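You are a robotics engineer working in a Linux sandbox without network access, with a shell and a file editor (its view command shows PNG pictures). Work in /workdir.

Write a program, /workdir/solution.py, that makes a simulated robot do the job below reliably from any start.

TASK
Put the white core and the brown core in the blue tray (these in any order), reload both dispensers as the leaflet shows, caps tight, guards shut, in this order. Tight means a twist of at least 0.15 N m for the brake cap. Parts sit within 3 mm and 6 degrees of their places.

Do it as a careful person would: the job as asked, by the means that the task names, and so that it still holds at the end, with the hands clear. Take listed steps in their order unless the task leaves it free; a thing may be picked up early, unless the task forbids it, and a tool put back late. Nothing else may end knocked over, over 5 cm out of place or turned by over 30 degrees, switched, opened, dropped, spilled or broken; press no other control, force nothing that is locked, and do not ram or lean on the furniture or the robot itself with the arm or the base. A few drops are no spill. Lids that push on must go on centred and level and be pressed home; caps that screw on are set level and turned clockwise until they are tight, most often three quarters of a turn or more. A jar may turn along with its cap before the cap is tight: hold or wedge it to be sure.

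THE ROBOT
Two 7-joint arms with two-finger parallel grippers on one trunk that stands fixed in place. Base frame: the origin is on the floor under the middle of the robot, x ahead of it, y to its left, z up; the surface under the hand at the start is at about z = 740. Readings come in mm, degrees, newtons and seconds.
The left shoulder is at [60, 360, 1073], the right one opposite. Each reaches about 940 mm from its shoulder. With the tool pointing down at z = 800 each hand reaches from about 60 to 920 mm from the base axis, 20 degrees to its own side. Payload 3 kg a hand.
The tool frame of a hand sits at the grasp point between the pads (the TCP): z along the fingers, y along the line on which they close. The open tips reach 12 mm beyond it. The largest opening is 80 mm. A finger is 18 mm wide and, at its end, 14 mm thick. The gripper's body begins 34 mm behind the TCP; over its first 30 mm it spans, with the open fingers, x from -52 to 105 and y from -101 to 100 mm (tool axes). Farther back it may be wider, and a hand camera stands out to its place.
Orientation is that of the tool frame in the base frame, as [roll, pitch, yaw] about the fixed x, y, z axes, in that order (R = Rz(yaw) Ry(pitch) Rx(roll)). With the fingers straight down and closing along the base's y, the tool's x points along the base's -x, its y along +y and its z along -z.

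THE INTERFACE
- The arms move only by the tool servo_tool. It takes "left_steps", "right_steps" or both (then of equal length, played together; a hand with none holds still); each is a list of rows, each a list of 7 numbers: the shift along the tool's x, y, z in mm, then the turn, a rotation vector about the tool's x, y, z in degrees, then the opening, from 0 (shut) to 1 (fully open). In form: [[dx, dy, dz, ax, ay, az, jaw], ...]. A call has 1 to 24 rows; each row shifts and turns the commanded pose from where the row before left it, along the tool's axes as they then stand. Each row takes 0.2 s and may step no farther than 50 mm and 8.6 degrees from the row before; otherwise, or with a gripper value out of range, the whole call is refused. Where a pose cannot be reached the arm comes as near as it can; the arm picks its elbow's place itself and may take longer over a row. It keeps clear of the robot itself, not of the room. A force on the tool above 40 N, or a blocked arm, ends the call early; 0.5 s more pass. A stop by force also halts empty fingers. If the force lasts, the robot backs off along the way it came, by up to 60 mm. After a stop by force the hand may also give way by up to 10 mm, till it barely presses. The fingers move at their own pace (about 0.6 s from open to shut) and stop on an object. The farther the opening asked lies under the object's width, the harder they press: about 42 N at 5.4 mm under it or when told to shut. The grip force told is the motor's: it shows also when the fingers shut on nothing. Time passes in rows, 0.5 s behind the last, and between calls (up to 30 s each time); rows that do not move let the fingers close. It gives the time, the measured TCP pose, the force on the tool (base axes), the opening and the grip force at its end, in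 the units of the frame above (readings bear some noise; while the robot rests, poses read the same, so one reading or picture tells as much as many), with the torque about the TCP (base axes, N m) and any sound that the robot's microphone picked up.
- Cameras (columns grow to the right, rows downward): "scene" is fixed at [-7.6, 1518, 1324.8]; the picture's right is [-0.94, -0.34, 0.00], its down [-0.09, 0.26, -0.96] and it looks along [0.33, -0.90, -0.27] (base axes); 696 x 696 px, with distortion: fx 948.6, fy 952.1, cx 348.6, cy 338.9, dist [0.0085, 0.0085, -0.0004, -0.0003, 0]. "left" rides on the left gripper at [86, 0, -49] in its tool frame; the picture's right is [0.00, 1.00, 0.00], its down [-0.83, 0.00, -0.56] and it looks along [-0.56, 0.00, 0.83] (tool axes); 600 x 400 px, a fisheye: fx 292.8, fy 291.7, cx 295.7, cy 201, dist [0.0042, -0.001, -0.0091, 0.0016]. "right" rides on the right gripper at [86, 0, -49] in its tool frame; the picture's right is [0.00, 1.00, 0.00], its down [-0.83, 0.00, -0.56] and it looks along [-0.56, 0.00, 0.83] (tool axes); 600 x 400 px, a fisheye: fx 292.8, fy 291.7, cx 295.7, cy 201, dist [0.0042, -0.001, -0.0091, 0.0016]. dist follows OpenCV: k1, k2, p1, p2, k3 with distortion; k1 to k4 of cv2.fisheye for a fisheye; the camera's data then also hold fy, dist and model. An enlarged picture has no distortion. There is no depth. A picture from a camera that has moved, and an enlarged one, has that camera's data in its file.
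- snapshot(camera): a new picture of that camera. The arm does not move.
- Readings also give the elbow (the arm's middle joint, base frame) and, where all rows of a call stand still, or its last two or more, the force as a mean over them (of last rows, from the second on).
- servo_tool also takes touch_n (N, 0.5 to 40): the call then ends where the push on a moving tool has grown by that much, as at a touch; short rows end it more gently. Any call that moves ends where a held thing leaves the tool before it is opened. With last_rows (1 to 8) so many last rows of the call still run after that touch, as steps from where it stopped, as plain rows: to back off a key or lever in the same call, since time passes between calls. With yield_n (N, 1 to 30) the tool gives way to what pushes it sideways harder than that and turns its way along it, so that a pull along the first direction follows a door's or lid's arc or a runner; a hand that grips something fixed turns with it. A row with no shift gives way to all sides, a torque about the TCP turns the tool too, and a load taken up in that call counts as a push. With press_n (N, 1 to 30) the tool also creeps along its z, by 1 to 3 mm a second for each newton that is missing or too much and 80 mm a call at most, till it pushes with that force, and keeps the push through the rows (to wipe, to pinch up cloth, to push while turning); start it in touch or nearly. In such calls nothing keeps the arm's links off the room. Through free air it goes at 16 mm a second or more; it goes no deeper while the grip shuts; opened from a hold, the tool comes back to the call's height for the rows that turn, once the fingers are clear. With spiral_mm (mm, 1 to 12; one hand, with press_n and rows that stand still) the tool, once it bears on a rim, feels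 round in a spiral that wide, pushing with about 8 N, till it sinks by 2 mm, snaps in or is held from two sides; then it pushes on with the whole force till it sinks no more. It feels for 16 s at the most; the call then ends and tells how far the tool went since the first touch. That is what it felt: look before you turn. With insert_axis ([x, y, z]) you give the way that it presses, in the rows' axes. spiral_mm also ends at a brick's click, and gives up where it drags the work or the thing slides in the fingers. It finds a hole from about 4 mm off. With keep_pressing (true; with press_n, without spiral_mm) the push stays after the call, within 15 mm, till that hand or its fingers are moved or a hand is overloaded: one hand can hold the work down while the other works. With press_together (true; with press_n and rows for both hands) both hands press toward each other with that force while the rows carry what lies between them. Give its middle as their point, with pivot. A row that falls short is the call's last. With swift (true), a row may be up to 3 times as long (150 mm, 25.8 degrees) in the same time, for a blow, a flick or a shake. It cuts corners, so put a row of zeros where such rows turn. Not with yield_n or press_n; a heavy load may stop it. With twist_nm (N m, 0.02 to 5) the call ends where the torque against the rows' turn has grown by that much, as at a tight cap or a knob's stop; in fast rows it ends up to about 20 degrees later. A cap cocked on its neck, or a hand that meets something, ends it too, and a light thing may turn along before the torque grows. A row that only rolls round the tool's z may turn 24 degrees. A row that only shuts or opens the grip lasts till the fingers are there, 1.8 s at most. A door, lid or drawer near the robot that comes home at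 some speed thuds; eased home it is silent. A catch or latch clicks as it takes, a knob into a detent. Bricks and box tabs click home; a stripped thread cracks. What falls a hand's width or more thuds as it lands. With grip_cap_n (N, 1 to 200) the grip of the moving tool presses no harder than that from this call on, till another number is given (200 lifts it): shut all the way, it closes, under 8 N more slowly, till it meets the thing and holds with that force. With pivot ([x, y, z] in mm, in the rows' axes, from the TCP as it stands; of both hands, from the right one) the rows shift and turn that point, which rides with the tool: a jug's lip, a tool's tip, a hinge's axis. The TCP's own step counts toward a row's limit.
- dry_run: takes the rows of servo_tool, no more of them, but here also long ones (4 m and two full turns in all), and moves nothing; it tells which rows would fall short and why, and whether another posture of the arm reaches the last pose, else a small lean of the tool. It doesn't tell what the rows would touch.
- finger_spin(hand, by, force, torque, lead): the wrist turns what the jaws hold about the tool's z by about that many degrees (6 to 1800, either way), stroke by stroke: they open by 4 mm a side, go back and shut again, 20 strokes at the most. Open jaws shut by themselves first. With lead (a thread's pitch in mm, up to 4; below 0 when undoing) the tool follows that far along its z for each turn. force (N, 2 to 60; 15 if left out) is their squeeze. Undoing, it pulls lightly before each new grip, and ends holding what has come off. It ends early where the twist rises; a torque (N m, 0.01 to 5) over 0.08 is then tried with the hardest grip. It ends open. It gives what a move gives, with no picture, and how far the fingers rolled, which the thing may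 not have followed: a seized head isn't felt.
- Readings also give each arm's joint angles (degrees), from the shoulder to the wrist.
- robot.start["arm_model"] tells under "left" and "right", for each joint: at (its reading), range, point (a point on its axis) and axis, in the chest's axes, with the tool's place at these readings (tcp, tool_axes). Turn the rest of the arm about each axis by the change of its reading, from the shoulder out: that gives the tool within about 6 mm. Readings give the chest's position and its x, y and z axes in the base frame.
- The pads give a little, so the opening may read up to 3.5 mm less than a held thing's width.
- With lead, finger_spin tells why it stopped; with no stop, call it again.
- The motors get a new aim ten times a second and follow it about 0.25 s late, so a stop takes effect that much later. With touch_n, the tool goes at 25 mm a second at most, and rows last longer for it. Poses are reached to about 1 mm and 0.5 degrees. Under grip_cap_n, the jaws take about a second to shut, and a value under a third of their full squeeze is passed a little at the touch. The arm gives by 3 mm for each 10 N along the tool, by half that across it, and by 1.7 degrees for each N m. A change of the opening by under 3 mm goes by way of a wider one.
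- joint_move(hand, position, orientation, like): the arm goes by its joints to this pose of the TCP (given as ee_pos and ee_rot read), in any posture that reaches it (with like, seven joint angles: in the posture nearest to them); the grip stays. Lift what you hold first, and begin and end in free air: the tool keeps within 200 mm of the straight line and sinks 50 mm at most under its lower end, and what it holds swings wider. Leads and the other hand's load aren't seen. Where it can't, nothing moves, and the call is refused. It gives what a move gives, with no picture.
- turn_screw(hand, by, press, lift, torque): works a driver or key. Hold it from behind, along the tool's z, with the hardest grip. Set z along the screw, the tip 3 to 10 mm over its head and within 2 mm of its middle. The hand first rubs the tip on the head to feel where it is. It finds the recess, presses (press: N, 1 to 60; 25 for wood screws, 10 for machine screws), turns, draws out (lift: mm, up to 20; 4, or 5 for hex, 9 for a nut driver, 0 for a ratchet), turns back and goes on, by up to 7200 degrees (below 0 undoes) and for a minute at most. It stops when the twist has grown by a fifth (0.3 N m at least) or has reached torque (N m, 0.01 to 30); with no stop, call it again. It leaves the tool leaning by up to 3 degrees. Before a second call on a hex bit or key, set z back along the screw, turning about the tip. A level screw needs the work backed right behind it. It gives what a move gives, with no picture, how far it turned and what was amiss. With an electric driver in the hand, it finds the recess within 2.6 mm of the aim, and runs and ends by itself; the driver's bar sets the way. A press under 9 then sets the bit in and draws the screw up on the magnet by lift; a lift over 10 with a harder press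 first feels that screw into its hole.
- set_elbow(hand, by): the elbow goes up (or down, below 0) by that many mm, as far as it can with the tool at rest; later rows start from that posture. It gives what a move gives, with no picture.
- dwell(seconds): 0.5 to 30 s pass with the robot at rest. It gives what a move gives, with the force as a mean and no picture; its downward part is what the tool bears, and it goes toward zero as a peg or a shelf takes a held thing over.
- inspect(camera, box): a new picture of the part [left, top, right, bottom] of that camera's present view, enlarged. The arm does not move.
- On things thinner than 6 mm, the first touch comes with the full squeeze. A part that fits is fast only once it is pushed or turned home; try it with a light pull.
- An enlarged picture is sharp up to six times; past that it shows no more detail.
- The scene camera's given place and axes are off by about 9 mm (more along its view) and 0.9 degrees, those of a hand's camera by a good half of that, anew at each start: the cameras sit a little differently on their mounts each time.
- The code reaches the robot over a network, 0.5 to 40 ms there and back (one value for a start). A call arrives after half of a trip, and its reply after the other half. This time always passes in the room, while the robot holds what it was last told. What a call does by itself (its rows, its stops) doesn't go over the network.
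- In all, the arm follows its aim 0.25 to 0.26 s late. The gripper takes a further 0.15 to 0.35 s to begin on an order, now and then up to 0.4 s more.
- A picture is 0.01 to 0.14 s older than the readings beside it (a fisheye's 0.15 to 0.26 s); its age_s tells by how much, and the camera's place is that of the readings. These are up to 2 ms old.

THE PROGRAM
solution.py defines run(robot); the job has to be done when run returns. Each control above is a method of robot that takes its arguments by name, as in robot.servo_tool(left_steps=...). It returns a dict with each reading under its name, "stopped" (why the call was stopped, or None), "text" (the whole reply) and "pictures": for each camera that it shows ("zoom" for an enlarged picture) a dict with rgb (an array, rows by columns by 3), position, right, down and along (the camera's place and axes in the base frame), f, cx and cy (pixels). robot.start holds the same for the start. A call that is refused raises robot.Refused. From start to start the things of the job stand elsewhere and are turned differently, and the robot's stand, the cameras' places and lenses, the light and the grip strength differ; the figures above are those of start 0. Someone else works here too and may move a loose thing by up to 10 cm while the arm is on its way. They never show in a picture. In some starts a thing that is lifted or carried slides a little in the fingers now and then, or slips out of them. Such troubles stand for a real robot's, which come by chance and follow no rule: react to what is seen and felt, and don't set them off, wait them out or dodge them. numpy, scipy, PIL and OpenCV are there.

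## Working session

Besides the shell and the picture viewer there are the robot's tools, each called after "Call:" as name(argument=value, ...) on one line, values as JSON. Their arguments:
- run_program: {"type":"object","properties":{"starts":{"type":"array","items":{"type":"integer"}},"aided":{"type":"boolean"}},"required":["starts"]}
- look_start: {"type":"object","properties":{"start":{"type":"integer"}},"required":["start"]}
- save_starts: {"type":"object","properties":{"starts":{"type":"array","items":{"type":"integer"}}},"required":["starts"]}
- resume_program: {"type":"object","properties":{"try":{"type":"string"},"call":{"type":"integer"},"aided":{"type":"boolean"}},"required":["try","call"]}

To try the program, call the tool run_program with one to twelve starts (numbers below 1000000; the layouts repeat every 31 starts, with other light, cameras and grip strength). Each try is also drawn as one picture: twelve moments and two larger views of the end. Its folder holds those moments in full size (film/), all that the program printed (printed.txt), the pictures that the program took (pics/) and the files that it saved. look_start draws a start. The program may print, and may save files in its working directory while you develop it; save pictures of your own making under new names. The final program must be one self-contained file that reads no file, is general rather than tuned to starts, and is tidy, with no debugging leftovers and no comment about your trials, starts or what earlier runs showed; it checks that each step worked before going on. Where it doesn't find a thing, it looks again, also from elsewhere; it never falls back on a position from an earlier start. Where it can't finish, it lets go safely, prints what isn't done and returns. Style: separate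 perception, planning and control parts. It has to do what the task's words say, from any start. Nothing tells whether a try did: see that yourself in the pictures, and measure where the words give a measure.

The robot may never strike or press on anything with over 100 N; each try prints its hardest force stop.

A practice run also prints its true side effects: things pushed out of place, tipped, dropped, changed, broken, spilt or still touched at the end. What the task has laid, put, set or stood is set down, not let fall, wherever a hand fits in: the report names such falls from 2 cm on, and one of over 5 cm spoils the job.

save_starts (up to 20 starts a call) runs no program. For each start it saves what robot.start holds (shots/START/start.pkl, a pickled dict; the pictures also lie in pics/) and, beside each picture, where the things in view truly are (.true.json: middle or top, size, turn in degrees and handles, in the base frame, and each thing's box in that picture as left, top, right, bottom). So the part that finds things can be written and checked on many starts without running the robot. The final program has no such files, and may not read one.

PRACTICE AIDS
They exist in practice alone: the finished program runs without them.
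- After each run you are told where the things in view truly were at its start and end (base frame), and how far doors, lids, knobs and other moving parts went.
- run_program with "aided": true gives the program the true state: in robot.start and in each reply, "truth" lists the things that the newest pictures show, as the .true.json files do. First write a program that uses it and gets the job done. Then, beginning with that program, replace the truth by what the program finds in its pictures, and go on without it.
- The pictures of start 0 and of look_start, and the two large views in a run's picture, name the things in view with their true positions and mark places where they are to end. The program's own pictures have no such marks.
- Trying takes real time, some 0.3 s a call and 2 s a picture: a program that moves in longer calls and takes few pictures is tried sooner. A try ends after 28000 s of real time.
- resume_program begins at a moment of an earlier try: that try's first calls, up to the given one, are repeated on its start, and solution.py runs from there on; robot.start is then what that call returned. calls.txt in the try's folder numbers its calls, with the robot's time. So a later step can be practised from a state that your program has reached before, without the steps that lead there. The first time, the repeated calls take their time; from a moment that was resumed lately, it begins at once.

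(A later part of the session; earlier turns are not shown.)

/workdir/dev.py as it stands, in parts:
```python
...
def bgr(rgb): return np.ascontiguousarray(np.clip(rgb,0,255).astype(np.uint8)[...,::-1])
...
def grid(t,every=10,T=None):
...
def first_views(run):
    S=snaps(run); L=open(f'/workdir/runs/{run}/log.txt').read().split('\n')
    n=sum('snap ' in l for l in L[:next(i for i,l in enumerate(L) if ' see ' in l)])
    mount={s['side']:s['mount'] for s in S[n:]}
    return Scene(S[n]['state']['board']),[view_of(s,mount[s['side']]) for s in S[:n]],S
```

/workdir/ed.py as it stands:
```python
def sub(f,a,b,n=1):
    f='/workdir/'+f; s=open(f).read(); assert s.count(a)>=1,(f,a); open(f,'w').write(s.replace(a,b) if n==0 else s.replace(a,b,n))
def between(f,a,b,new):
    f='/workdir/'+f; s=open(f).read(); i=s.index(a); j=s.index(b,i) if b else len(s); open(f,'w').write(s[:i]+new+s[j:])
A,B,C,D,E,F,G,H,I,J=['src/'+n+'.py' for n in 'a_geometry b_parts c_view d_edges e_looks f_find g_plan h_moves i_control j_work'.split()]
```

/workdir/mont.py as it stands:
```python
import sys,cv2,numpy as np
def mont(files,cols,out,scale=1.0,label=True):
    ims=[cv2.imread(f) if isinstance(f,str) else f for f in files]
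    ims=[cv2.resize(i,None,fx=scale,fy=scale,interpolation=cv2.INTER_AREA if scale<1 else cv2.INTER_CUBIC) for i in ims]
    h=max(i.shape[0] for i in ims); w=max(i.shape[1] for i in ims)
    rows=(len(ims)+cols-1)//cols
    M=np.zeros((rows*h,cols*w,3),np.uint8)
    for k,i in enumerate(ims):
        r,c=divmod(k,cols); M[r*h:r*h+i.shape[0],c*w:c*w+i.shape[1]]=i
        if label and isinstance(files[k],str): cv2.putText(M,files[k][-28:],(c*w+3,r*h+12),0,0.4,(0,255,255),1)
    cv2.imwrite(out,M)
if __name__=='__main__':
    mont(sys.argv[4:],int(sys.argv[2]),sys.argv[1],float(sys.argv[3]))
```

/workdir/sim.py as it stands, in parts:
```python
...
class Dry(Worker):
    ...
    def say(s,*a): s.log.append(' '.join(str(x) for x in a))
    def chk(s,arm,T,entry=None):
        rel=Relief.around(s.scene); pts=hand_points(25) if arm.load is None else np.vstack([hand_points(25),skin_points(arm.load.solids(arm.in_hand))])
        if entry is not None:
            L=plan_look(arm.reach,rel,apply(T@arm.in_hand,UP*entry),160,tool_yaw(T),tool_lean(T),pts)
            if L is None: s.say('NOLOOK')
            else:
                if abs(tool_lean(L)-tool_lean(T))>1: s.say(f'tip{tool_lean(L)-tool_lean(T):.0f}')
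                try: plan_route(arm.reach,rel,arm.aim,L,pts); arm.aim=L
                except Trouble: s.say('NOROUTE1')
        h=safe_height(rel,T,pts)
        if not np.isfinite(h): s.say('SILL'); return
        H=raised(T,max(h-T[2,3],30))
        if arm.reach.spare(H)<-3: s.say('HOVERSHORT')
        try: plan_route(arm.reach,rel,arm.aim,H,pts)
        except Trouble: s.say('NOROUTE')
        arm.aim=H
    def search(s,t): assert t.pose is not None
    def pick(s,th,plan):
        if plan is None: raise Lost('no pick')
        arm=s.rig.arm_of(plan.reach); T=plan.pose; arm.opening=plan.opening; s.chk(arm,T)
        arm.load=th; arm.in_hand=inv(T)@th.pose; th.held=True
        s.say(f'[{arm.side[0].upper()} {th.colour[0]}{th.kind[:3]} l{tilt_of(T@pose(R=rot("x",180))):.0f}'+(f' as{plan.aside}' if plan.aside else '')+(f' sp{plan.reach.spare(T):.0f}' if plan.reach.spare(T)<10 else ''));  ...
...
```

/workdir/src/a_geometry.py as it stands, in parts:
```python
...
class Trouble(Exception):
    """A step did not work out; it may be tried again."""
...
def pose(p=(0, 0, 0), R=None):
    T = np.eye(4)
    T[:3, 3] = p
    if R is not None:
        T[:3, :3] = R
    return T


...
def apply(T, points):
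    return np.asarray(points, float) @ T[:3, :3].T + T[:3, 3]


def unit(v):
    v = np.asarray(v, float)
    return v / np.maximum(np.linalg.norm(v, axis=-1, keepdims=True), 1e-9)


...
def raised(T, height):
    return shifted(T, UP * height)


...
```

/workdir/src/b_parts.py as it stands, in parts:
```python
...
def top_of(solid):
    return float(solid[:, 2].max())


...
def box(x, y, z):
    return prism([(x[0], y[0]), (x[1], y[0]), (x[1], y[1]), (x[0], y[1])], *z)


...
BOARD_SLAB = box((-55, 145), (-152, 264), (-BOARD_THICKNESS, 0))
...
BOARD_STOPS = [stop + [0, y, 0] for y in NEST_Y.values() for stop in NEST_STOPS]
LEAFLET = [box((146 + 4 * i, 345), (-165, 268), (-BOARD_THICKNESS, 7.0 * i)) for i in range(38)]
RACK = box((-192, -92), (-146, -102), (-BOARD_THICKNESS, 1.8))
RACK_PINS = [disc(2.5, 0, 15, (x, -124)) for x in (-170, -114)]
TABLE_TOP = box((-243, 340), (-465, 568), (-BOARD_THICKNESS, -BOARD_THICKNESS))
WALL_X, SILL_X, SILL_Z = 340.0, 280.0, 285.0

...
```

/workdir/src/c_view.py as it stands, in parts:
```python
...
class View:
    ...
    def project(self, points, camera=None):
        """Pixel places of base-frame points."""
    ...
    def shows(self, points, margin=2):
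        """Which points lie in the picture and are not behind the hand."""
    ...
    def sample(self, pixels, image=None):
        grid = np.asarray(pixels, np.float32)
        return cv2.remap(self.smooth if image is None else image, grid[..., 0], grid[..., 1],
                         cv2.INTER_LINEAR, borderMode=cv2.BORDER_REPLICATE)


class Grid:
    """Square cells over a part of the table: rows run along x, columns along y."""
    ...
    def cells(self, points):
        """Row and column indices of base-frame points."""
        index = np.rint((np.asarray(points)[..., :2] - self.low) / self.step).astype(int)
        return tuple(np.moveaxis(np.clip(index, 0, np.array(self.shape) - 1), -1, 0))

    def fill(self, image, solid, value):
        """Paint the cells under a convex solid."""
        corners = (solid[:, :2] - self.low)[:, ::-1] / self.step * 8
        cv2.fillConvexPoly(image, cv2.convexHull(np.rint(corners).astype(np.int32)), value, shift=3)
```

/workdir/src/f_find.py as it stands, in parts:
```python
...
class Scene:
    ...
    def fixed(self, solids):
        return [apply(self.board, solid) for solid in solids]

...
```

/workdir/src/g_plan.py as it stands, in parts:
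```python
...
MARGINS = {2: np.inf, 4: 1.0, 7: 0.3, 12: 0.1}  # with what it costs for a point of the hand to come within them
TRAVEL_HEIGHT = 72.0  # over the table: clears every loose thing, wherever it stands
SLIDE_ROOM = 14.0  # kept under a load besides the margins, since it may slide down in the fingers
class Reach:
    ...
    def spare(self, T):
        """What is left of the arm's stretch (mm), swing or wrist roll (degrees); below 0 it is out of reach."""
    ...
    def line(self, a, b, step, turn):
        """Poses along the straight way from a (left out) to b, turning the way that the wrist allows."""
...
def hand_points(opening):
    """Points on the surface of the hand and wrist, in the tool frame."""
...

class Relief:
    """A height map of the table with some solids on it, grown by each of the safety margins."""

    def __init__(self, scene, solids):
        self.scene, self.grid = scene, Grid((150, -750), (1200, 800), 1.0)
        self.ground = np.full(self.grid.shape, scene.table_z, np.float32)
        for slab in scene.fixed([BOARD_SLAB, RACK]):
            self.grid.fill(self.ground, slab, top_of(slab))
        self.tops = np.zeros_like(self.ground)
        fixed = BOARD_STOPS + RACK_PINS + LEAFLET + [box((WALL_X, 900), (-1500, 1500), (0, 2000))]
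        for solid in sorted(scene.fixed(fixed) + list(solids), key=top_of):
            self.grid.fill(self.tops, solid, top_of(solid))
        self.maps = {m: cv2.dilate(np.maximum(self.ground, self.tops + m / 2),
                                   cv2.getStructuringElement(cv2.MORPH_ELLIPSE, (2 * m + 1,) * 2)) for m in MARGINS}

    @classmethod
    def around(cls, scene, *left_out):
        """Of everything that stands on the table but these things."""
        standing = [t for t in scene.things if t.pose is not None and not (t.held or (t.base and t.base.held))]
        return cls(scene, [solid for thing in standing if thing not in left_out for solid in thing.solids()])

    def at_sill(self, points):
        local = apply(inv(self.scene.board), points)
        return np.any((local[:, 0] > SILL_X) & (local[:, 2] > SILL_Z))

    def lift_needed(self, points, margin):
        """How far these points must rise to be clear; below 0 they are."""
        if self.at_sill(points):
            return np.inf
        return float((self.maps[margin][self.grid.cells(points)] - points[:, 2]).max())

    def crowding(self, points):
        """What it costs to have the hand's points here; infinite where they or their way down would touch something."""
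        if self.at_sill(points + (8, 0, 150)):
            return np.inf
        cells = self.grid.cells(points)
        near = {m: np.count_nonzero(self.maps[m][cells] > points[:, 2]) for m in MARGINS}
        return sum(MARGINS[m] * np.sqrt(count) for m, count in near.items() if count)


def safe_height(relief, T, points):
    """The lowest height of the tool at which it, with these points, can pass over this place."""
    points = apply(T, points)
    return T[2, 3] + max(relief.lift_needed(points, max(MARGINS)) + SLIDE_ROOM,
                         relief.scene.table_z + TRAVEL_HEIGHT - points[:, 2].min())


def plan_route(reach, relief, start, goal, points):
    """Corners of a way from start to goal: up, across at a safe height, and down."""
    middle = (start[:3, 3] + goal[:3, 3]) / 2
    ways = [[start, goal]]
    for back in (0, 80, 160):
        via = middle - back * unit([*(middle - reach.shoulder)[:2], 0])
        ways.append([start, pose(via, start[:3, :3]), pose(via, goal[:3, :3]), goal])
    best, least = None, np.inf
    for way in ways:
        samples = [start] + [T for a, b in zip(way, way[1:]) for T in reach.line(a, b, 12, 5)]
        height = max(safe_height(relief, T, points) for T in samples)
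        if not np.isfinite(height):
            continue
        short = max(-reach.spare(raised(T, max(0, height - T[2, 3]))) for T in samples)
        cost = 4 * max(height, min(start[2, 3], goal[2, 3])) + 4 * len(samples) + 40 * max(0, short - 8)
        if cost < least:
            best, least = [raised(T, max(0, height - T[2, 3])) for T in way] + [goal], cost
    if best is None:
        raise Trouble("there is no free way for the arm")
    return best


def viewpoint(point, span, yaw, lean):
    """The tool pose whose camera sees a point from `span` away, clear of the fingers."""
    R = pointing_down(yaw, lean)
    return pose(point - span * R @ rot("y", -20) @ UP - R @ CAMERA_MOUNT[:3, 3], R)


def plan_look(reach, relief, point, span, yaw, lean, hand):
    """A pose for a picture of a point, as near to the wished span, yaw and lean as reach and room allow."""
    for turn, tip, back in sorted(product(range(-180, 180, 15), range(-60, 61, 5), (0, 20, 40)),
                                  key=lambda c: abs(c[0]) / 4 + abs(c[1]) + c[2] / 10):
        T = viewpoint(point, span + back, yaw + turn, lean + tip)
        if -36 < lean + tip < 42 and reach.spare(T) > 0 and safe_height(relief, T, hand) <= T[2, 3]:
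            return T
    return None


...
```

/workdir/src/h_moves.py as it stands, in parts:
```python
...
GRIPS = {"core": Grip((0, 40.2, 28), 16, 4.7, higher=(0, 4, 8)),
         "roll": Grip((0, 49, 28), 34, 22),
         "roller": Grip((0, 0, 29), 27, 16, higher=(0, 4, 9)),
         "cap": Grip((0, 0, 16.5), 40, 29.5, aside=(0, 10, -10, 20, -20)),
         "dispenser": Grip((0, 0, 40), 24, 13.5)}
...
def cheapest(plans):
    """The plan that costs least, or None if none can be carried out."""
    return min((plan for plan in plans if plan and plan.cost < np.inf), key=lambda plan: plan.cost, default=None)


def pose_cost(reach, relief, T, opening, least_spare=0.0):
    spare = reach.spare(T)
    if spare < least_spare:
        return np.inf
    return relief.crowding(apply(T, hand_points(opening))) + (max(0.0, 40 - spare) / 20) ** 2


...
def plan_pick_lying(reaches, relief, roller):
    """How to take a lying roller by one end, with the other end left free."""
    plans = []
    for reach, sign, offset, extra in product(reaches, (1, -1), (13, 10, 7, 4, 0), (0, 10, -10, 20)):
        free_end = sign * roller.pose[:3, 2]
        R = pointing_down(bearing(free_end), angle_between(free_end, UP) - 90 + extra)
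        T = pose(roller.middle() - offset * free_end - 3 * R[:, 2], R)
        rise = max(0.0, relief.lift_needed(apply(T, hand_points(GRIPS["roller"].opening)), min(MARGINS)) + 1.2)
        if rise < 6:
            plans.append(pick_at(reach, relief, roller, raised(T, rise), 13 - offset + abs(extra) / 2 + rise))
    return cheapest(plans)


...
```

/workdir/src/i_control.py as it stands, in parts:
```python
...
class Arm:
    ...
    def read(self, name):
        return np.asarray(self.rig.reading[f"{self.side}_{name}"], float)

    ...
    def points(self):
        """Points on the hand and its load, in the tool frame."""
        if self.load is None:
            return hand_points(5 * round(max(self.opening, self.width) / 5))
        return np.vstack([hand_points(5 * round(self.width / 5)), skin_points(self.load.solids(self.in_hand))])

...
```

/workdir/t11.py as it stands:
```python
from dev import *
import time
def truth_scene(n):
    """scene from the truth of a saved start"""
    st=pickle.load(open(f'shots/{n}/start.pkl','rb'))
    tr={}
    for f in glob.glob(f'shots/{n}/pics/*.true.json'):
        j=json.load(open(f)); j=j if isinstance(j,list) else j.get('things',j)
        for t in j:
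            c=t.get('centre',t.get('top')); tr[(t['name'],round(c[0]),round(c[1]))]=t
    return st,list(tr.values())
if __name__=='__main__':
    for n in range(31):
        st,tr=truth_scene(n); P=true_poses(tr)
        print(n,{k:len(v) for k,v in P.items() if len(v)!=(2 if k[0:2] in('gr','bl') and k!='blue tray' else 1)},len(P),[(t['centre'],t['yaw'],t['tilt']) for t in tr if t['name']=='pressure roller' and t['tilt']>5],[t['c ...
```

View /workdir/shots/30/pics/000_scene.png

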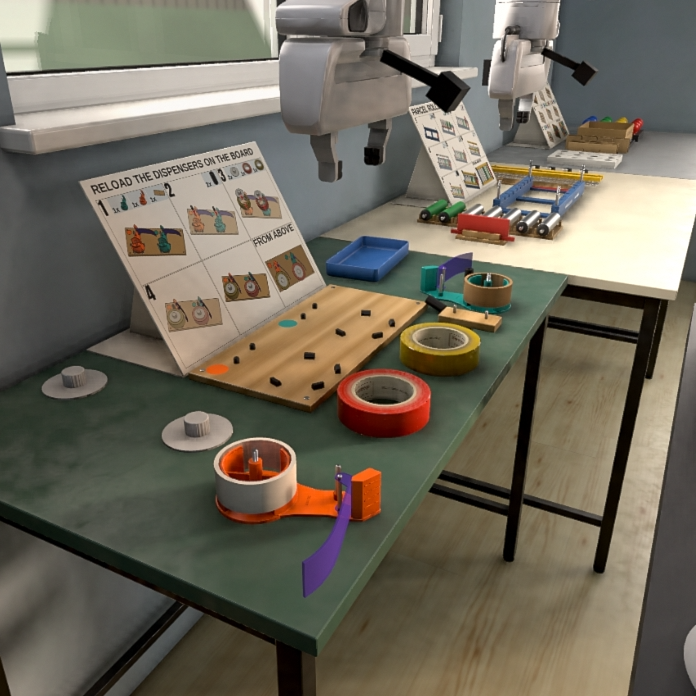

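```bash
cd /workdir && export OMP_NUM_THREADS=1 OPENBLAS_NUM_THREADS=1 && python - <<'E'
from ed import *
sub(G,"points + (8, 0, 150)","points + (8, 0, 110)")
E
(python sim.py 30 20 25 > /tmp/a.txt &  python sim.py 4 5 13 > /tmp/b.txt; wait); cat /tmp/a.txt /tmp/b.txt
```

```text
30 [643. -85.] [R wcor l25 sp10 c0] [R bcor l0 c1] [R tdis l0 c0] [L odis l0 c0] [R brol l22 lying 6 via [-101 -57] c0] [R brol l0 c2] [R brol l20 c6] [R rrol l10 c4] [L yrol l10 c4] [L gcap l0 c0] tw+1 sp49 HOVERSHORT NOROUTE [L gcap l40 as-20 sp7 NOROUTE1 NOROUTE c0] tw+1 sp77 g-1 c0 g+1 c1 13
20 [693. -35.] [L wcor l10 via [-167 309] c0] [R wcor l0 c0] [R bcor l0 c1] [L brol l0 via [-15 101] c0] [R tdis l0 c0] [L odis l0 c1] [R brol l10 c4] [L brol l0 c2] [R rrol l10 c4] [L yrol l10 c4] [L gcap l30 sp0 c0] tw+1 sp53 [L gcap l0 c0] tw+1 sp88 g-1 c1 g+1 c2 12
25 [693.  15.] [L wcor l10 via [-175 291] c0] [R wcor l10 c0] [R bcor l10 c1] [R tdis l0 c0] [L brol l10 via [-15 -85] c0] [L brol l0 via [-95 83] c0] [L odis l0 c1] [L brol l10 c2] [L brol l0 c2] [L rrol l10 c4] [L yrol l10 c4] [L gcap l0 c0] tw+1 sp67 [L gcap l35 sp5 c0] tw+1 sp97 g-1 c2 g+1 c1 16
4 [543. -85.] [L wcor l10 via [-57 351] c0] [R wcor l0 c0] [R bcor l0 c2] [R tdis l0 c0] [L odis l20 c0] [R brol l0 c2] [L brol l0 c2] [L rrol l10 c4] [R yrol l10 c4] [L gcap l0 c0] tw-1 sp65 [L gcap l20 c0] tw+1 sp68 g-1 c0 g+1 c0 13
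5 [ 593. -135.] [R wcor l10 c0] [R bcor l0 tip-5 c2] [R brol l0 via [-107  81] c0] [L brol l0 via [-107 137] c0] HOVERSHORT [R tdis l0 sp6 c0] [L odis l0 c0] [R brol l0 c2] [L brol l0 c2] [L rrol l10 c4] [R yrol l10 c4] [L gcap l0 c0] tw-1 sp78 [L gcap l20 c0] tw+1 sp64 g-1 c0 g-1 c0 11
13 [543. -85.] [R wcor l10 c0] [R bcor l10 c1] [R tdis l20 c0] [L rrol l0 via [-153 215] c0] [L odis l0 c0] [R brol l0 c2] [L brol l10 c1] [L rrol l10 c4] [R yrol l10 c4] [L gcap l0 c0] tw-1 sp65 [L gcap l0 c0] tw+1 sp68 g-1 c0 g+1 c0 11
```

```bash
cd /workdir && ls -d runs/*start30 runs/*start20 runs/*start25; for r in $(ls -d runs/*start30); do grep -n "pick the grey cap\|PRINT" $r/log.txt | cut -c1-170 | tail -12; done
```

```text
runs/023_start30
runs/030_start20
runs/030_start25
runs/030_start30
runs/033_start20
runs/033_start25
343: 511.6 #268  PRINT Trouble: things are not where they were
374: 561.6 #297  PRINT Trouble: no hand can get at it
380: 561.6 #297  PRINT Trouble: no hand can get at it
386: 561.6 #297  PRINT Trouble: no hand can get at it
392: 561.6 #297  PRINT Trouble: no hand can get at it
398: 561.6 #297  PRINT Trouble: no hand can get at it
404: 561.6 #297  PRINT Trouble: no hand can get at it
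410: 561.6 #297  PRINT Trouble: no hand can get at it
416: 561.6 #297  PRINT Trouble: no hand can get at it
422: 561.6 #297  PRINT Trouble: no hand can get at it
424: 561.6 #297  PRINT Stopped: no success with a roller onto the teal dispenser. Not done: a roller onto the teal dispenser; a roller onto the orange dispenser; the red 
428: 579.4 #298  PRINT time 579 calls 298 pictures 56grep: runs/023_start30/log.txt: No such file or directory
```

```bash
cd /workdir && ls runs/033_start25/ runs/033_start25/film; grep -n "pick the grey cap" runs/033_start25/log.txt
```

```text
runs/033_start25/:
calls.txt
film
film.png
log.txt
pics
printed.txt
snaps.pkl
solution.py

runs/033_start25/film:
00_0s.png
01_29s.png
02_64s.png
03_118s.png
04_148s.png
05_192s.png
06_254s.png
07_318s.png
08_402s.png
09_501s.png
10_685s.png
11_912s.png
448: 551.3 #324   > pick the grey cap [cost 0.0 spare 64 aside 0]
511: 709.5 #365   > pick the grey cap [cost 11.6 spare 5 aside 0]
```

```bash
cd /workdir && export OMP_NUM_THREADS=1 OPENBLAS_NUM_THREADS=1 && cat > t38.py <<'E'
from dev import *
ims=[]
for run in ('033_start25','033_start4'):
    sc,views,S=first_views(run)
    out=[]
    for v in views:
        ys=np.arange(330,-230,-1.0); ss=np.arange(330,-20,-1.0)
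        Y,Sg=np.meshgrid(ys,ss)
        P=apply(sc.board,np.stack([150+Sg*np.cos(np.radians(60)),Y,Sg*np.sin(np.radians(60))],-1))
        ok=v.shows(P); im=bgr(v.sample(v.project(P),v.rgb.astype(np.float32))*ok[...,None])
        for y in (268,-165): im[::3,int(330-y)]=(0,0,255)
        im[int(330-300),::3]=(0,0,255)
        out.append((ok.mean(),im))
    out.sort(key=lambda a:-a[0]); ims+= [o[1] for o in out[:3]]
cv2.imwrite('v/leaf.png',np.vstack([np.hstack(ims[:3]),np.hstack(ims[3:6])]))
E
python t38.py
```

```text
(no output)
```

View /workdir/v/leaf.png

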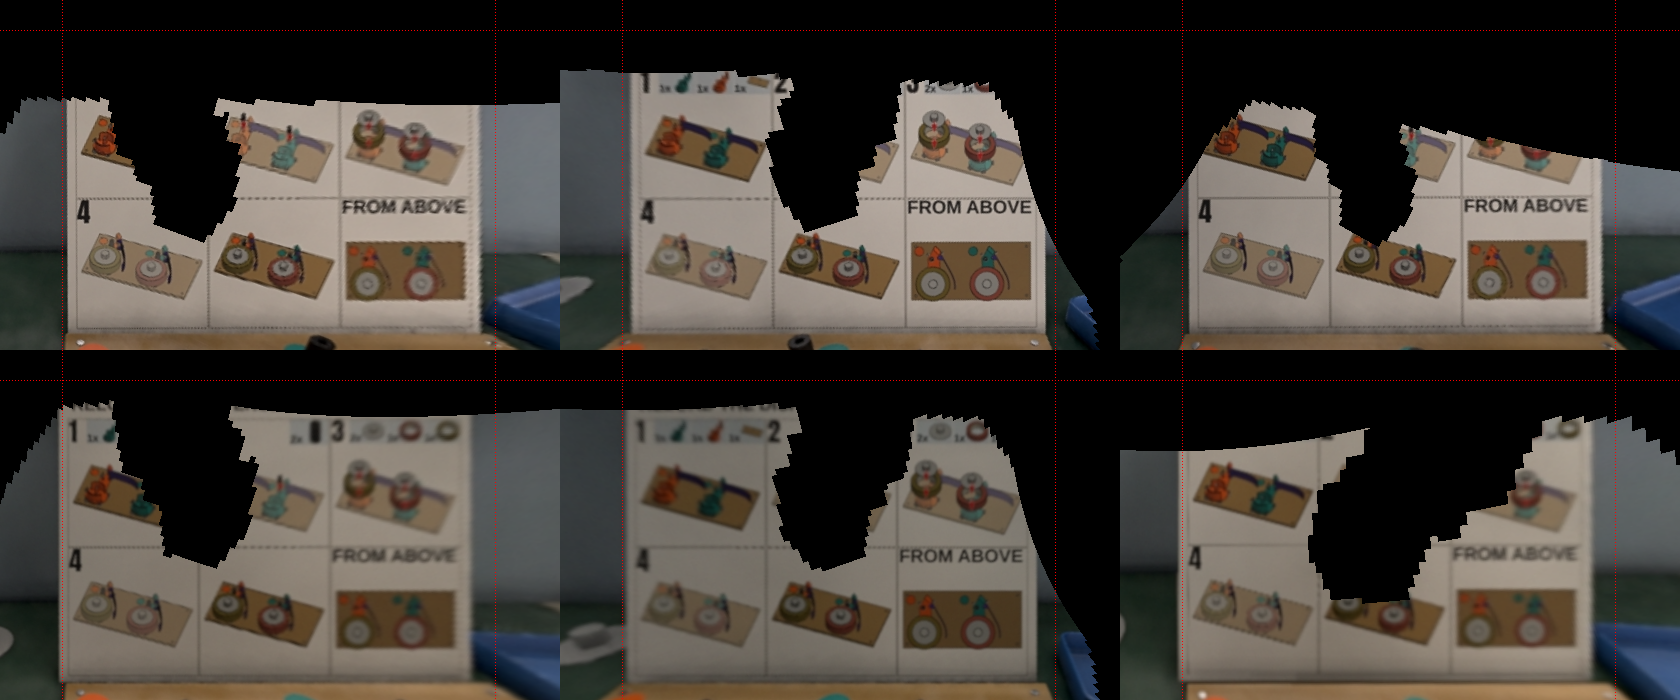

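```bash
cd /workdir && export OMP_NUM_THREADS=1 OPENBLAS_NUM_THREADS=1 && python - <<'E'
from ed import *
between(G,"class Relief:","    @classmethod",'''class Relief:
    """A height map of the table with some solids on it, grown by each of the safety margins."""

    def __init__(self, scene, solids):
        self.scene, self.grid = scene, Grid((150, -750), (1200, 800), 1.0)
        self.ground = np.maximum(self.heights(scene.fixed([BOARD_SLAB, RACK])), scene.table_z)
        low = self.heights(scene.fixed(BOARD_STOPS + RACK_PINS) + list(solids))
        tall = grown(self.heights(scene.fixed(LEAFLET + [WALL])), 6)
        self.tops = np.maximum(low, tall)
        self.maps = {m: np.maximum(grown(np.maximum(self.ground, low + m / 2), m), tall + m / 2) for m in MARGINS}

    def heights(self, solids):
        heights = np.zeros(self.grid.shape, np.float32)
        for solid in sorted(solids, key=top_of):
            self.grid.fill(heights, solid, top_of(solid))
        return heights

''')
sub(G,"class Relief:",'''def grown(heights, margin):
    return cv2.dilate(heights, cv2.getStructuringElement(cv2.MORPH_ELLIPSE, (2 * margin + 1,) * 2))


class Relief:''')
sub(G,'''        if self.at_sill(points):
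            return np.inf
        return float(''','''        return float(''')
between(G,"def plan_route(","def viewpoint(",'''def plan_route(reach, relief, start, goal, points):
    """Corners of a way from start to goal: up, across at a safe height, and down."""
    def lifted(T, height):
        return raised(T, max(0, height - T[2, 3]))

    def plan(way):
        samples = [start] + [T for a, b in zip(way, way[1:]) for T in reach.line(a, b, 12, 5)]
        height = max(safe_height(relief, T, points) for T in samples)
        samples = [lifted(T, height) for T in samples]
        short = max(-reach.spare(T) for T in samples)
        at_sill = sum(relief.at_sill(apply(T, points)) for T in samples)
        cost = 4 * max(height, min(start[2, 3], goal[2, 3])) + 4 * len(samples) + 40 * max(0, short - 8) + 300 * at_sill
        return Plan(cost=cost, height=height, corners=[lifted(T, height) for T in way] + [goal])

    a, b = start[:3, 3], goal[:3, 3]
    vias = [p - back * unit([*(p - reach.shoulder)[:2], 0])
            for p, back in [((a + b) / 2, 0), ((a + b) / 2, 80), ((a + b) / 2, 160), (a, 170), (b, 170)]]
    ways = [[start, goal]] + [[start, pose(via, start[:3, :3]), pose(via, goal[:3, :3]), goal] for via in vias]
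    best = cheapest(map(plan, ways))
    if best.height > relief.scene.table_z + HIGHEST:
        raise Trouble("there is no free way for the arm")
    return best.corners


''')
sub(G,"TRAVEL_HEIGHT = 72.0","HIGHEST = 480.0  # over the table, for the tool\nTRAVEL_HEIGHT = 72.0")
sub(G,'''        if -36 < lean + tip < 42 and reach.spare(T) > 0 and safe_height(relief, T, hand) <= T[2, 3]:
            return T''','''        if (-36 < lean + tip < 42 and reach.spare(T) > 0 and safe_height(relief, T, hand) <= T[2, 3]
                and not relief.at_sill(apply(T, hand))):
            return T''')
sub(B,"WALL_X, SILL_X, SILL_Z = 340.0, 280.0, 285.0","WALL = box((340, 900), (-1500, 1500), (0, 2000))\nSILL_X, SILL_Z = 280.0, 285.0")
sub(H,"    spare = reach.spare(T)\n    if spare < least_spare:","    spare = min(reach.spare(T), reach.spare(raised(T, TRAVEL_HEIGHT)))\n    if spare < least_spare:")
s=open('sim.py').read()
s=s.replace("        if not np.isfinite(h): s.say('SILL'); return\n        H=raised(T,max(h-T[2,3],30))","        H=raised(T,max(h-T[2,3],30))\n        if rel.at_sill(apply(H,pts)): s.say('SILL')\n        if h-T[2,3]>125: s.say(f'HIGH{h-T[2,3]:.0f}')")
s=s.replace("try: plan_route(arm.reach,rel,arm.aim,H,pts)\n","try: s.rt(arm,rel,H,pts)\n").replace("try: plan_route(arm.reach,rel,arm.aim,L,pts); arm.aim=L","try: s.rt(arm,rel,L,pts); arm.aim=L")
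s=s.replace("    def search(s,t)","""    def rt(s,arm,rel,T,pts):
        c=plan_route(arm.reach,rel,arm.aim,T,pts)
        P=[q for a,b in zip(c,c[1:]) for q in arm.reach.line(a,b,12,5)]+c
        if any(rel.at_sill(apply(q,pts)) for q in P): s.say('ROUTESILL')
        sh=min(arm.reach.spare(q) for q in P)
        if sh<-8: s.say(f'ROUTESHORT{sh:.0f}')
    def search(s,t)""")
open('sim.py','w').write(s)
E
(python sim.py 30 20 25 > /tmp/a.txt 2>&1 &  python sim.py 4 5 13 > /tmp/b.txt 2>&1; wait); cat /tmp/a.txt /tmp/b.txt
```

```text
30 [643. -85.] [R wcor l25 sp10 c0] [R bcor l0 c1] [R tdis l0 c0] [L odis l0 c0] [R brol l22 lying 6 via [-101 -57] c0] [R brol l0 c2] [R brol l25 FALL4 c8] [R rrol l10 c4] [L yrol l10 c4] [L gcap l0 c0] tw+1 sp49 FAIL no pick 33
20 [693. -35.] [L wcor l10 via [-167 309] c0] [R wcor l0 c0] [R bcor l0 c1] [L brol l0 via [-15 101] c0] [R tdis l0 c0] [L odis l0 c1] [R brol l10 c4] [L brol l0 c2] [R rrol l10 c4] [L yrol l10 c4] HIGH127 [L gcap l30 as20 sp8 c0] tw+1 sp53 [L gcap l0 c0] tw+1 sp88 g-1 c1 g+1 c2 33
25 [693.  15.] [L wcor l10 via [-175 291] c0] [R wcor l10 c0] [R bcor l10 c1] [R tdis l0 c0] [L brol l10 via [-15 -85] c0] [L brol l0 via [-95 83] c0] [L odis l0 c1] [L brol l10 c2] [L brol l0 c2] [L rrol l10 c4] [L yrol l10 c4] [L gcap l0 c0] tw+1 sp67 [L gcap l35 sp5 c0] tw+1 sp97 g-1 c2 g+1 c1 36
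4 [543. -85.] [L wcor l10 via [-57 351] c0] [R wcor l0 c0] [R bcor l0 c2] [R tdis l0 c0] [L odis l25 c0] [R brol l0 c2] [L brol l0 c2] [L rrol l10 c4] [R yrol l10 c4] [L gcap l0 c0] tw-1 sp65 [L gcap l20 c0] tw+1 sp68 g-1 c0 g+1 c0 33
5 [ 593. -135.] [R wcor l10 c0] [R bcor l10 sp7 c2] [R brol l0 via [-107  81] c0] [L brol l0 via [-107 137] c0] [R tdis l10 sp7 c0] [L odis l0 c0] [R brol l0 c2] [L brol l0 c2] [L rrol l10 c4] [R yrol l10 c4] [L gcap l0 c0] tw-1 sp78 [L gcap l20 c0] tw+1 sp64 g-1 c0 g-1 c0 36
13 [543. -85.] [R wcor l10 c0] [R bcor l20 c1] [R tdis l20 tip-5 c0] [L rrol l0 via [-153 215] c0] [L odis l0 c0] [R brol l0 c2] [L brol l10 c1] [L rrol l10 c4] [R yrol l10 c4] [L gcap l0 c0] tw-1 sp65 [L gcap l0 c0] tw+1 sp68 g-1 c0 g+1 c0 30
```

```bash
cd /workdir && export OMP_NUM_THREADS=1 OPENBLAS_NUM_THREADS=1 && python - <<'E'
from ed import *
between(G,"        tall = grown(","    def heights",'''        tall = self.heights(scene.fixed(LEAFLET + [WALL]))
        self.tops = np.maximum(low, tall)
        self.maps = {m: grown(np.maximum(self.ground, self.tops + m / 2), m) for m in MARGINS}
        self.passing = np.maximum(grown(np.maximum(self.ground, low + 6), 12), grown(tall, min(MARGINS)))

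''')
between(G,"    def lift_needed","    def crowding",'''    def lift_needed(self, points, heights):
        """How far these points must rise to be clear of a height map; below 0 they are."""
        return float((heights[self.grid.cells(points)] - points[:, 2]).max())

    def grazes(self, points):
        """Whether these points come near to anything."""
        return self.at_sill(points) or self.lift_needed(points, self.maps[max(MARGINS)]) > 0

''')
sub(G,"relief.lift_needed(points, max(MARGINS)) + SLIDE_ROOM","relief.lift_needed(points, relief.passing) + SLIDE_ROOM")
sub(G,'''        at_sill = sum(relief.at_sill(apply(T, points)) for T in samples)
        cost = 4 * max(height, min(start[2, 3], goal[2, 3])) + 4 * len(samples) + 40 * max(0, short - 8) + 300 * at_sill
''','''        grazing = sum(relief.grazes(apply(T, points)) for T in samples)
        cost = max(height, min(start[2, 3], goal[2, 3])) + len(samples) + 10 * max(0, short - 8) + 30 * grazing
''')
sub(G,"and not relief.at_sill(apply(T, hand))):","and not relief.grazes(apply(T, hand))):")
sub(H,'''        rise = max(0.0, relief.lift_needed(apply(T, hand_points(GRIPS["roller"].opening)), min(MARGINS)) + 1.2)
''','''        hand = apply(T, hand_points(GRIPS["roller"].opening))
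        rise = max(0.0, relief.lift_needed(hand, relief.maps[min(MARGINS)]) + 1.2)
''')
s=open('sim.py').read()
s=s.replace("s.say('ROUTESILL')","s.say('ROUTESILL')\n        g=sum(rel.grazes(apply(q,pts)) for q in P)\n        if g: s.say(f'graze{g}')")
open('sim.py','w').write(s)
E
(python sim.py 30 20 25 > /tmp/a.txt 2>&1 &  python sim.py 4 5 13 > /tmp/b.txt 2>&1; wait); cat /tmp/a.txt /tmp/b.txt
```

```text
30 [643. -85.] [R wcor l25 sp10 c0] [R bcor l0 c1] [R tdis l0 c0] [L odis l0 c0] [R brol l22 lying 6 via [-101 -57] c0] [R brol l0 c2] [R brol l20 c6] [R rrol l10 c4] [L yrol l10 c4] [L gcap l0 c0] tw+1 sp49 SILL HIGH163 ROUTESILL graze7 [L gcap l40 as-20 sp7 ROUTESILL graze4 c0] tw+1 sp77 g-1 c0 g+1 c1 40
20 [693. -35.] [L wcor l10 via [-167 309] c0] [R wcor l0 c0] [R bcor l0 c1] [L brol l0 via [-15 101] c0] [R tdis l0 c0] [L odis l0 c1] [R brol l10 c4] [L brol l0 c2] [R rrol l10 c4] [L yrol l10 c4] [L gcap l30 sp0 c0] tw+1 sp53 [L gcap l0 c0] tw+1 sp88 g-1 c1 g+1 c2 46
25 [693.  15.] [L wcor l10 via [-175 291] c0] [R wcor l10 c0] [R bcor l10 c1] [R tdis l0 c0] [L brol l10 via [-15 -85] c0] [L brol l0 via [-95 83] c0] [L odis l0 c1] [L brol l10 c2] [L brol l0 c2] [L rrol l10 c4] [L yrol l10 c4] [L gcap l0 c0] tw+1 sp67 [L gcap l35 sp5 c0] tw+1 sp97 g-1 c2 g+1 c1 47
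4 [543. -85.] [L wcor l10 via [-57 351] c0] [R wcor l0 c0] [R bcor l0 c2] [R tdis l0 c0] [L odis l25 c0] [R brol l0 c2] [L brol l0 c2] [L rrol l10 c4] [R yrol l10 c4] [L gcap l0 c0] tw-1 sp65 [L gcap l20 c0] tw+1 sp68 g-1 c0 g+1 c0 40
5 [ 593. -135.] [R wcor l10 c0] [R bcor l10 sp7 c2] [R brol l0 via [-107  81] c0] [L brol l0 via [-107 137] c0] [R tdis l10 sp7 c0] [L odis l0 c0] [R brol l0 c2] [L brol l0 c2] [L rrol l10 c4] [R yrol l10 c4] [L gcap l0 c0] tw-1 sp78 [L gcap l20 c0] tw+1 sp64 g-1 c0 g-1 c0 43
13 [543. -85.] [R wcor l10 c0] [R bcor l20 c1] [R tdis l20 tip-5 c0] [L rrol l0 via [-153 215] c0] [L odis l0 c0] [R brol l0 c2] [L brol l10 c1] [L rrol l10 c4] [R yrol l10 c4] [L gcap l0 c0] tw-1 sp65 [L gcap l0 c0] tw+1 sp68 g-1 c0 g+1 c0 42
```

```bash
cd /workdir && export OMP_NUM_THREADS=1 OPENBLAS_NUM_THREADS=1 && python - <<'E'
s=open('sim.py').read()
s=s.replace("arm.opening=plan.opening; s.chk(arm,T)","arm.opening=plan.opening; s.chk(arm,T@pose((0,plan.aside,0)))")
open('sim.py','w').write(s)
E
(timeout 560 python sim.py 30 0 1 2 3 6 7 8 9 10 11 > /tmp/a.txt 2>&1 &  timeout 560 python sim.py 12 14 15 16 17 18 19 21 27 28 > /tmp/b.txt 2>&1; wait); cat /tmp/a.txt /tmp/b.txt | sed 's/\[[LR] [a-z]* l[0-9]* c[0-4]\] //g'
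```

```text
30 [643. -85.] [R wcor l25 sp10 c0] [R brol l22 lying 6 via [-101 -57] c0] [R brol l20 c6] tw+1 sp49 graze9 [L gcap l40 as-20 sp7 graze4 c0] tw+1 sp77 g-1 c0 g+1 c1 45
0 [ 643. -135.] [R brol l0 lying 8 via [-109 249] c0] tw-1 sp82 tw+1 sp69 g-1 c0 g-1 c1 43
1 [693.  15.] [R wcor l30 sp1 c0] [L brol l0 via [-15 -85] c0] tw+1 sp67 tw+1 sp96 g-1 c2 g+1 c1 49
2 [743. -85.] [L wcor l10 via [-185 143] c0] [R brol l0 via [-105 143] c0] [R brol l25 FALL4 c10] [R rrol l10 tip-5 c4] [L yrol l10 tip-5 c4] tw-1 sp63 tw+1 sp70 g-1 c4 g+1 c10 61
3 [743. -85.] [R bcor l0 tip-5 c3] [R brol l0 via [-105 -49] c0] [R brol l25 FALL4 c10] [R brol l0 via [-105 -49] c0] [R rrol l10 tip-5 c4] [L yrol l10 tip-5 c4] tw-1 sp63 tw+1 sp70 g-1 c4 g+1 c10 53
6 [643. -35.] [L wcor l10 via [-189 237] c0] [L brol l0 via [-13 -91] c0] [L brol l0 via [-13 101] c0] tw+1 sp56 tw+1 sp85 g-1 c0 g+1 c1 52
7 [693.  65.] [L wcor l10 via [-151 -199] c0] [R wcor l0 tip-5 c0] [R tdis l10 sp4 c0] [L brol l0 via [-15 -87] c0] tw+1 sp74 tw+1 sp105 g-1 c4 g+1 c1 52
8 [693. -35.] [R wcor l30 sp2 c0] [R brol l0 via [-103  69] c0] [R tdis l0 sp0 c0] [L rrol l10 tip-5 c4] tw+1 sp53 tw+1 sp88 g-1 c1 g+1 c2 51
9 [693. -85.] [R wcor l10 sp4 c0] [L brol l0 via [-103  71] c0] [R brol l10 via [-15 103] c0] tw-1 sp77 tw+1 sp80 g-1 c1 g+1 c4 54
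10 [693.  15.] [L wcor l0 via [-167 171] c0] [R brol l0 via [-103  99] c0] [R brol l0 lying 3 c2] tw+1 sp67 tw+1 sp96 g-1 c2 g+1 c1 57
12 [693.  15.] [L wcor l10 via [-183 115] c0] [L brol l0 via [-103 123] c0] [R brol l10 via [-15 -85] c0] tw+1 sp67 [L gcap l20 sp7 c0] tw+1 sp96 g-1 c2 g+1 c1 55
14 [643. -85.] [R brol l0 via [-133 103] c0] [R tdis l10 sp0 c0] tw+1 sp49 tw+1 sp77 g-1 c0 g+1 c1 48
15 [693. -85.] [R wcor l30 sp0 c0] [R brol l0 via [-103  87] c0] [L brol l0 via [-15 103] c0] tw-1 sp77 tw+1 sp80 g-1 c1 g+1 c4 54
16 [643. -35.] [R wcor l10 sp3 c0] [L brol l0 via [-13 101] c0] [R brol l0 via [-109 -51] c0] tw+1 sp56 tw+1 sp85 g-1 c0 g+1 c1 49
17 [743. -35.] [L wcor l0 via [-177 261] c0] [L brol l10 via [-185 245] c0] [L brol l0 via [-97 61] c0] [L brol l30 c6] [R rrol l10 tip-10 c4] tw-1 sp43 tw+1 sp86 g-1 c5 g+1 c7 57
18 [543. -85.] [R wcor l10 sp9 c0] [R brol l0 via [-97 -57] c0] [L brol l0 via [ -9 103] c0] tw-1 sp65 tw+1 sp68 g-1 c0 g+1 c0 48
19 [543. -85.] tw-1 sp65 tw+1 sp68 g-1 c0 g+1 c0 42
21 [793. -85.] [L brol l10 via [-99 87] c0] [R brol l25 FALL16 c20] [L brol l30 c7] [L yrol l0 c5] tw-1 sp17 tw+1 sp23 g-1 c10 part-1 c27 g-1 c14 76
27 [ 593. -135.] [R brol l0 via [-11 105] c0] [R brol l0 via [-99 89] c0] tw-1 sp78 tw+1 sp64 g-1 c0 g-1 c0 51
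28 [ 593. -135.] [R wcor l10 sp7 c0] [R brol l0 via [-107 129] c0] tw-1 sp78 tw+1 sp64 g-1 c0 g-1 c0 49
```

```bash
cd /workdir && export OMP_NUM_THREADS=1 OPENBLAS_NUM_THREADS=1 && python - <<'E'
from ed import *
between(G,"        grazing = sum(","def viewpoint(",'''        risk = 10 * max(0, short - 8) + 30 * sum(relief.grazes(apply(T, points)) for T in samples)
        return Plan(cost=max(height, min(start[2, 3], goal[2, 3])) + len(samples) + risk, risk=risk, height=height,
                    corners=[lifted(T, height) for T in way] + [goal])

    best = plan([start, goal])
    if best.risk or best.height > relief.scene.table_z + DETOUR_HEIGHT:
        a, b = start[:3, 3], goal[:3, 3]
        for p, back in ((a + b) / 2, 0), ((a + b) / 2, 80), ((a + b) / 2, 160), (a, 170), (b, 170):
            via = p - back * unit([*(p - reach.shoulder)[:2], 0])
            best = cheapest([best, plan([start, pose(via, start[:3, :3]), pose(via, goal[:3, :3]), goal])])
    if best.height > relief.scene.table_z + HIGHEST:
        raise Trouble("there is no free way for the arm")
    return best.corners


''')
sub(G,"HIGHEST = 480.0  # over the table, for the tool\n","DETOUR_HEIGHT, HIGHEST = 170.0, 480.0  # of the tool over the table: from where a way round is sought, and at most\n")
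E
timeout 300 python sim.py 30 4| sed 's/\[[LR] [a-z]* l[0-9]* c[0-4]\] //g'; cat t35.py; cat t28.py
```

```text
30 [643. -85.] [R wcor l25 sp10 c0] [R brol l22 lying 6 via [-101 -57] c0] [R brol l20 c6] tw+1 sp49 graze9 [L gcap l40 as-20 sp7 graze4 c0] tw+1 sp77 g-1 c0 g+1 c1 48
4 [543. -85.] [L wcor l10 via [-57 351] c0] tw-1 sp65 tw+1 sp68 g-1 c0 g+1 c0 53
from t28 import *
ims=[]
for run,call,k in (('033_start4',237,1),('033_start4',240,1),('033_start2',244,1),('033_start20',256,1),('033_start20',259,1),('033_start9',230,0)):
    s=snaps(run)[snap_before(run,call)]; v=view_of(s); sc=scene_of(s)
    d=min(sc.dispensers,key=lambda d:distance(d.pose@flat(*PIN,12),s['T']))
    T=d.pose@flat(*PIN,12); th=min((t for t in sc.rollers if t.pose is not None),key=lambda t:distance(t.pose,T))
    f=fit_resting(sc,th,[v],T); print(run,round(f.share,2),f.count,f.pose[:3,3]-T[:3,3],colour_share([v],th,T,sc.covers(th,T)))
    ims.append(crop(v,model_of(sc,th,T),T,th.middle(T),45,400))
cv2.imwrite('v/a.png',np.vstack([np.hstack(ims[:3]),np.hstack(ims[3:])]))
from dev import *
import re
def snap_before(run,call):
    L=open(f'runs/{run}/log.txt').read().split('\n')
    return int([re.search(r'snap (\d+)',l)[1] for l in L if 'snap' in l and int(l.split('#')[1].split()[0])<=call][-1])
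if __name__=='__main__':
  ims=[]
  for run,call in (('030_start4',211),('030_start1',187),('030_start10',199),('030_start10',191)):
    s=snaps(run)[snap_before(run,call)]; v=view_of(s); sc=scene_of(s)
    th=min((t for t in sc.rollers if t.pose is not None),key=lambda t:distance(t.pose,s['T']))
    f=fit_resting(sc,th,[v],th.pose); print(f.share,f.count,colour_share([v],th,th.pose,sc.covers(th,th.pose)))
    ims.append(crop(v,model_of(sc,th,th.pose),th.pose,th.middle(),45,300))
  cv2.imwrite('v/a.png',np.hstack(ims))
```

```bash
cd /workdir && export OMP_NUM_THREADS=1 OPENBLAS_NUM_THREADS=1 && python -m cProfile -s cumtime sim.py 4 2>&1 | grep -v "^$" | cut -c1-150 | sed -n '2,36p'; python t35.py
```

```text
         5381898 function calls (5281357 primitive calls) in 56.111 seconds
   Ordered by: cumulative time
   ncalls  tottime  percall  cumtime  percall filename:lineno(function)
    522/1    0.010    0.000   56.112   56.112 {built-in method builtins.exec}
        1    0.000    0.000   56.112   56.112 sim.py:1(<module>)
        1    0.001    0.001   55.056   55.056 j_work.py:423(work_through)
       11    0.000    0.000   51.644    4.695 j_work.py:359(work)
       11    0.021    0.002   51.568    4.688 j_work.py:275(carry)
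       51    2.002    0.039   42.046    0.824 g_plan.py:72(__init__)
       49    0.009    0.000   40.614    0.829 g_plan.py:87(around)
      306    0.009    0.000   39.517    0.129 g_plan.py:65(grown)
      306   39.491    0.129   39.491    0.129 {dilate}
       11    0.001    0.000   30.038    2.731 j_work.py:173(pick_upright)
       12    0.046    0.004   20.487    1.707 sim.py:53(set_down)
       22    0.002    0.000   19.664    0.894 sim.py:16(chk)
       12    0.007    0.001   10.137    0.845 h_moves.py:75(plan_pick)
97342/14222    0.045    0.000   10.073    0.001 {built-in method builtins.min}
      778    0.002    0.000   10.018    0.013 h_moves.py:42(cheapest)
     7104    0.026    0.000   10.004    0.001 h_moves.py:44(<genexpr>)
       11    0.020    0.002    9.686    0.881 sim.py:42(pick)
    16380    0.125    0.000    7.502    0.000 h_moves.py:47(pose_cost)
      146    0.002    0.000    5.328    0.036 h_moves.py:60(plan_placing)
     8842    0.053    0.000    5.044    0.001 h_moves.py:63(<genexpr>)
     8023    0.038    0.000    4.930    0.001 h_moves.py:81(<genexpr>)
    15499    1.972    0.000    4.727    0.000 g_plan.py:105(crowding)
    68026    1.107    0.000    4.258    0.000 g_plan.py:25(spare)
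     7664    0.068    0.000    3.621    0.000 h_moves.py:68(pick_at)
       71    0.007    0.000    2.767    0.039 __init__.py:1(<module>)
        2    0.005    0.002    2.066    1.033 j_work.py:205(waiting_place)
   189630    1.746    0.000    1.899    0.000 a_geometry.py:67(apply)
        4    0.000    0.000    1.849    0.462 j_work.py:395(work)
        2    0.007    0.003    1.849    0.924 sim.py:64(push_guard)
    17416    0.705    0.000    1.845    0.000 c_view.py:106(cells)
        2    0.027    0.013    1.842    0.921 h_moves.py:202(plan_guard_push)
        2    0.000    0.000    1.550    0.775 j_work.py:384(work)
033_start4 0.71 89 [-0.6  -0.24  0.  ] 0.8784997463226318
033_start4 0.67 57 [-0.56 -0.24  0.  ] 1.0
033_start2 0.56 60 [ 0.83 -0.32  0.  ] 0.45498454570770264
033_start20 0.68 85 [0.15 1.27 0.  ] 0.7215340733528137
033_start20 0.45 37 [-0.61  0.22  0.  ] 0.8460186719894409
033_start9 0.0 0 [0. 0. 0.] 0.0
```

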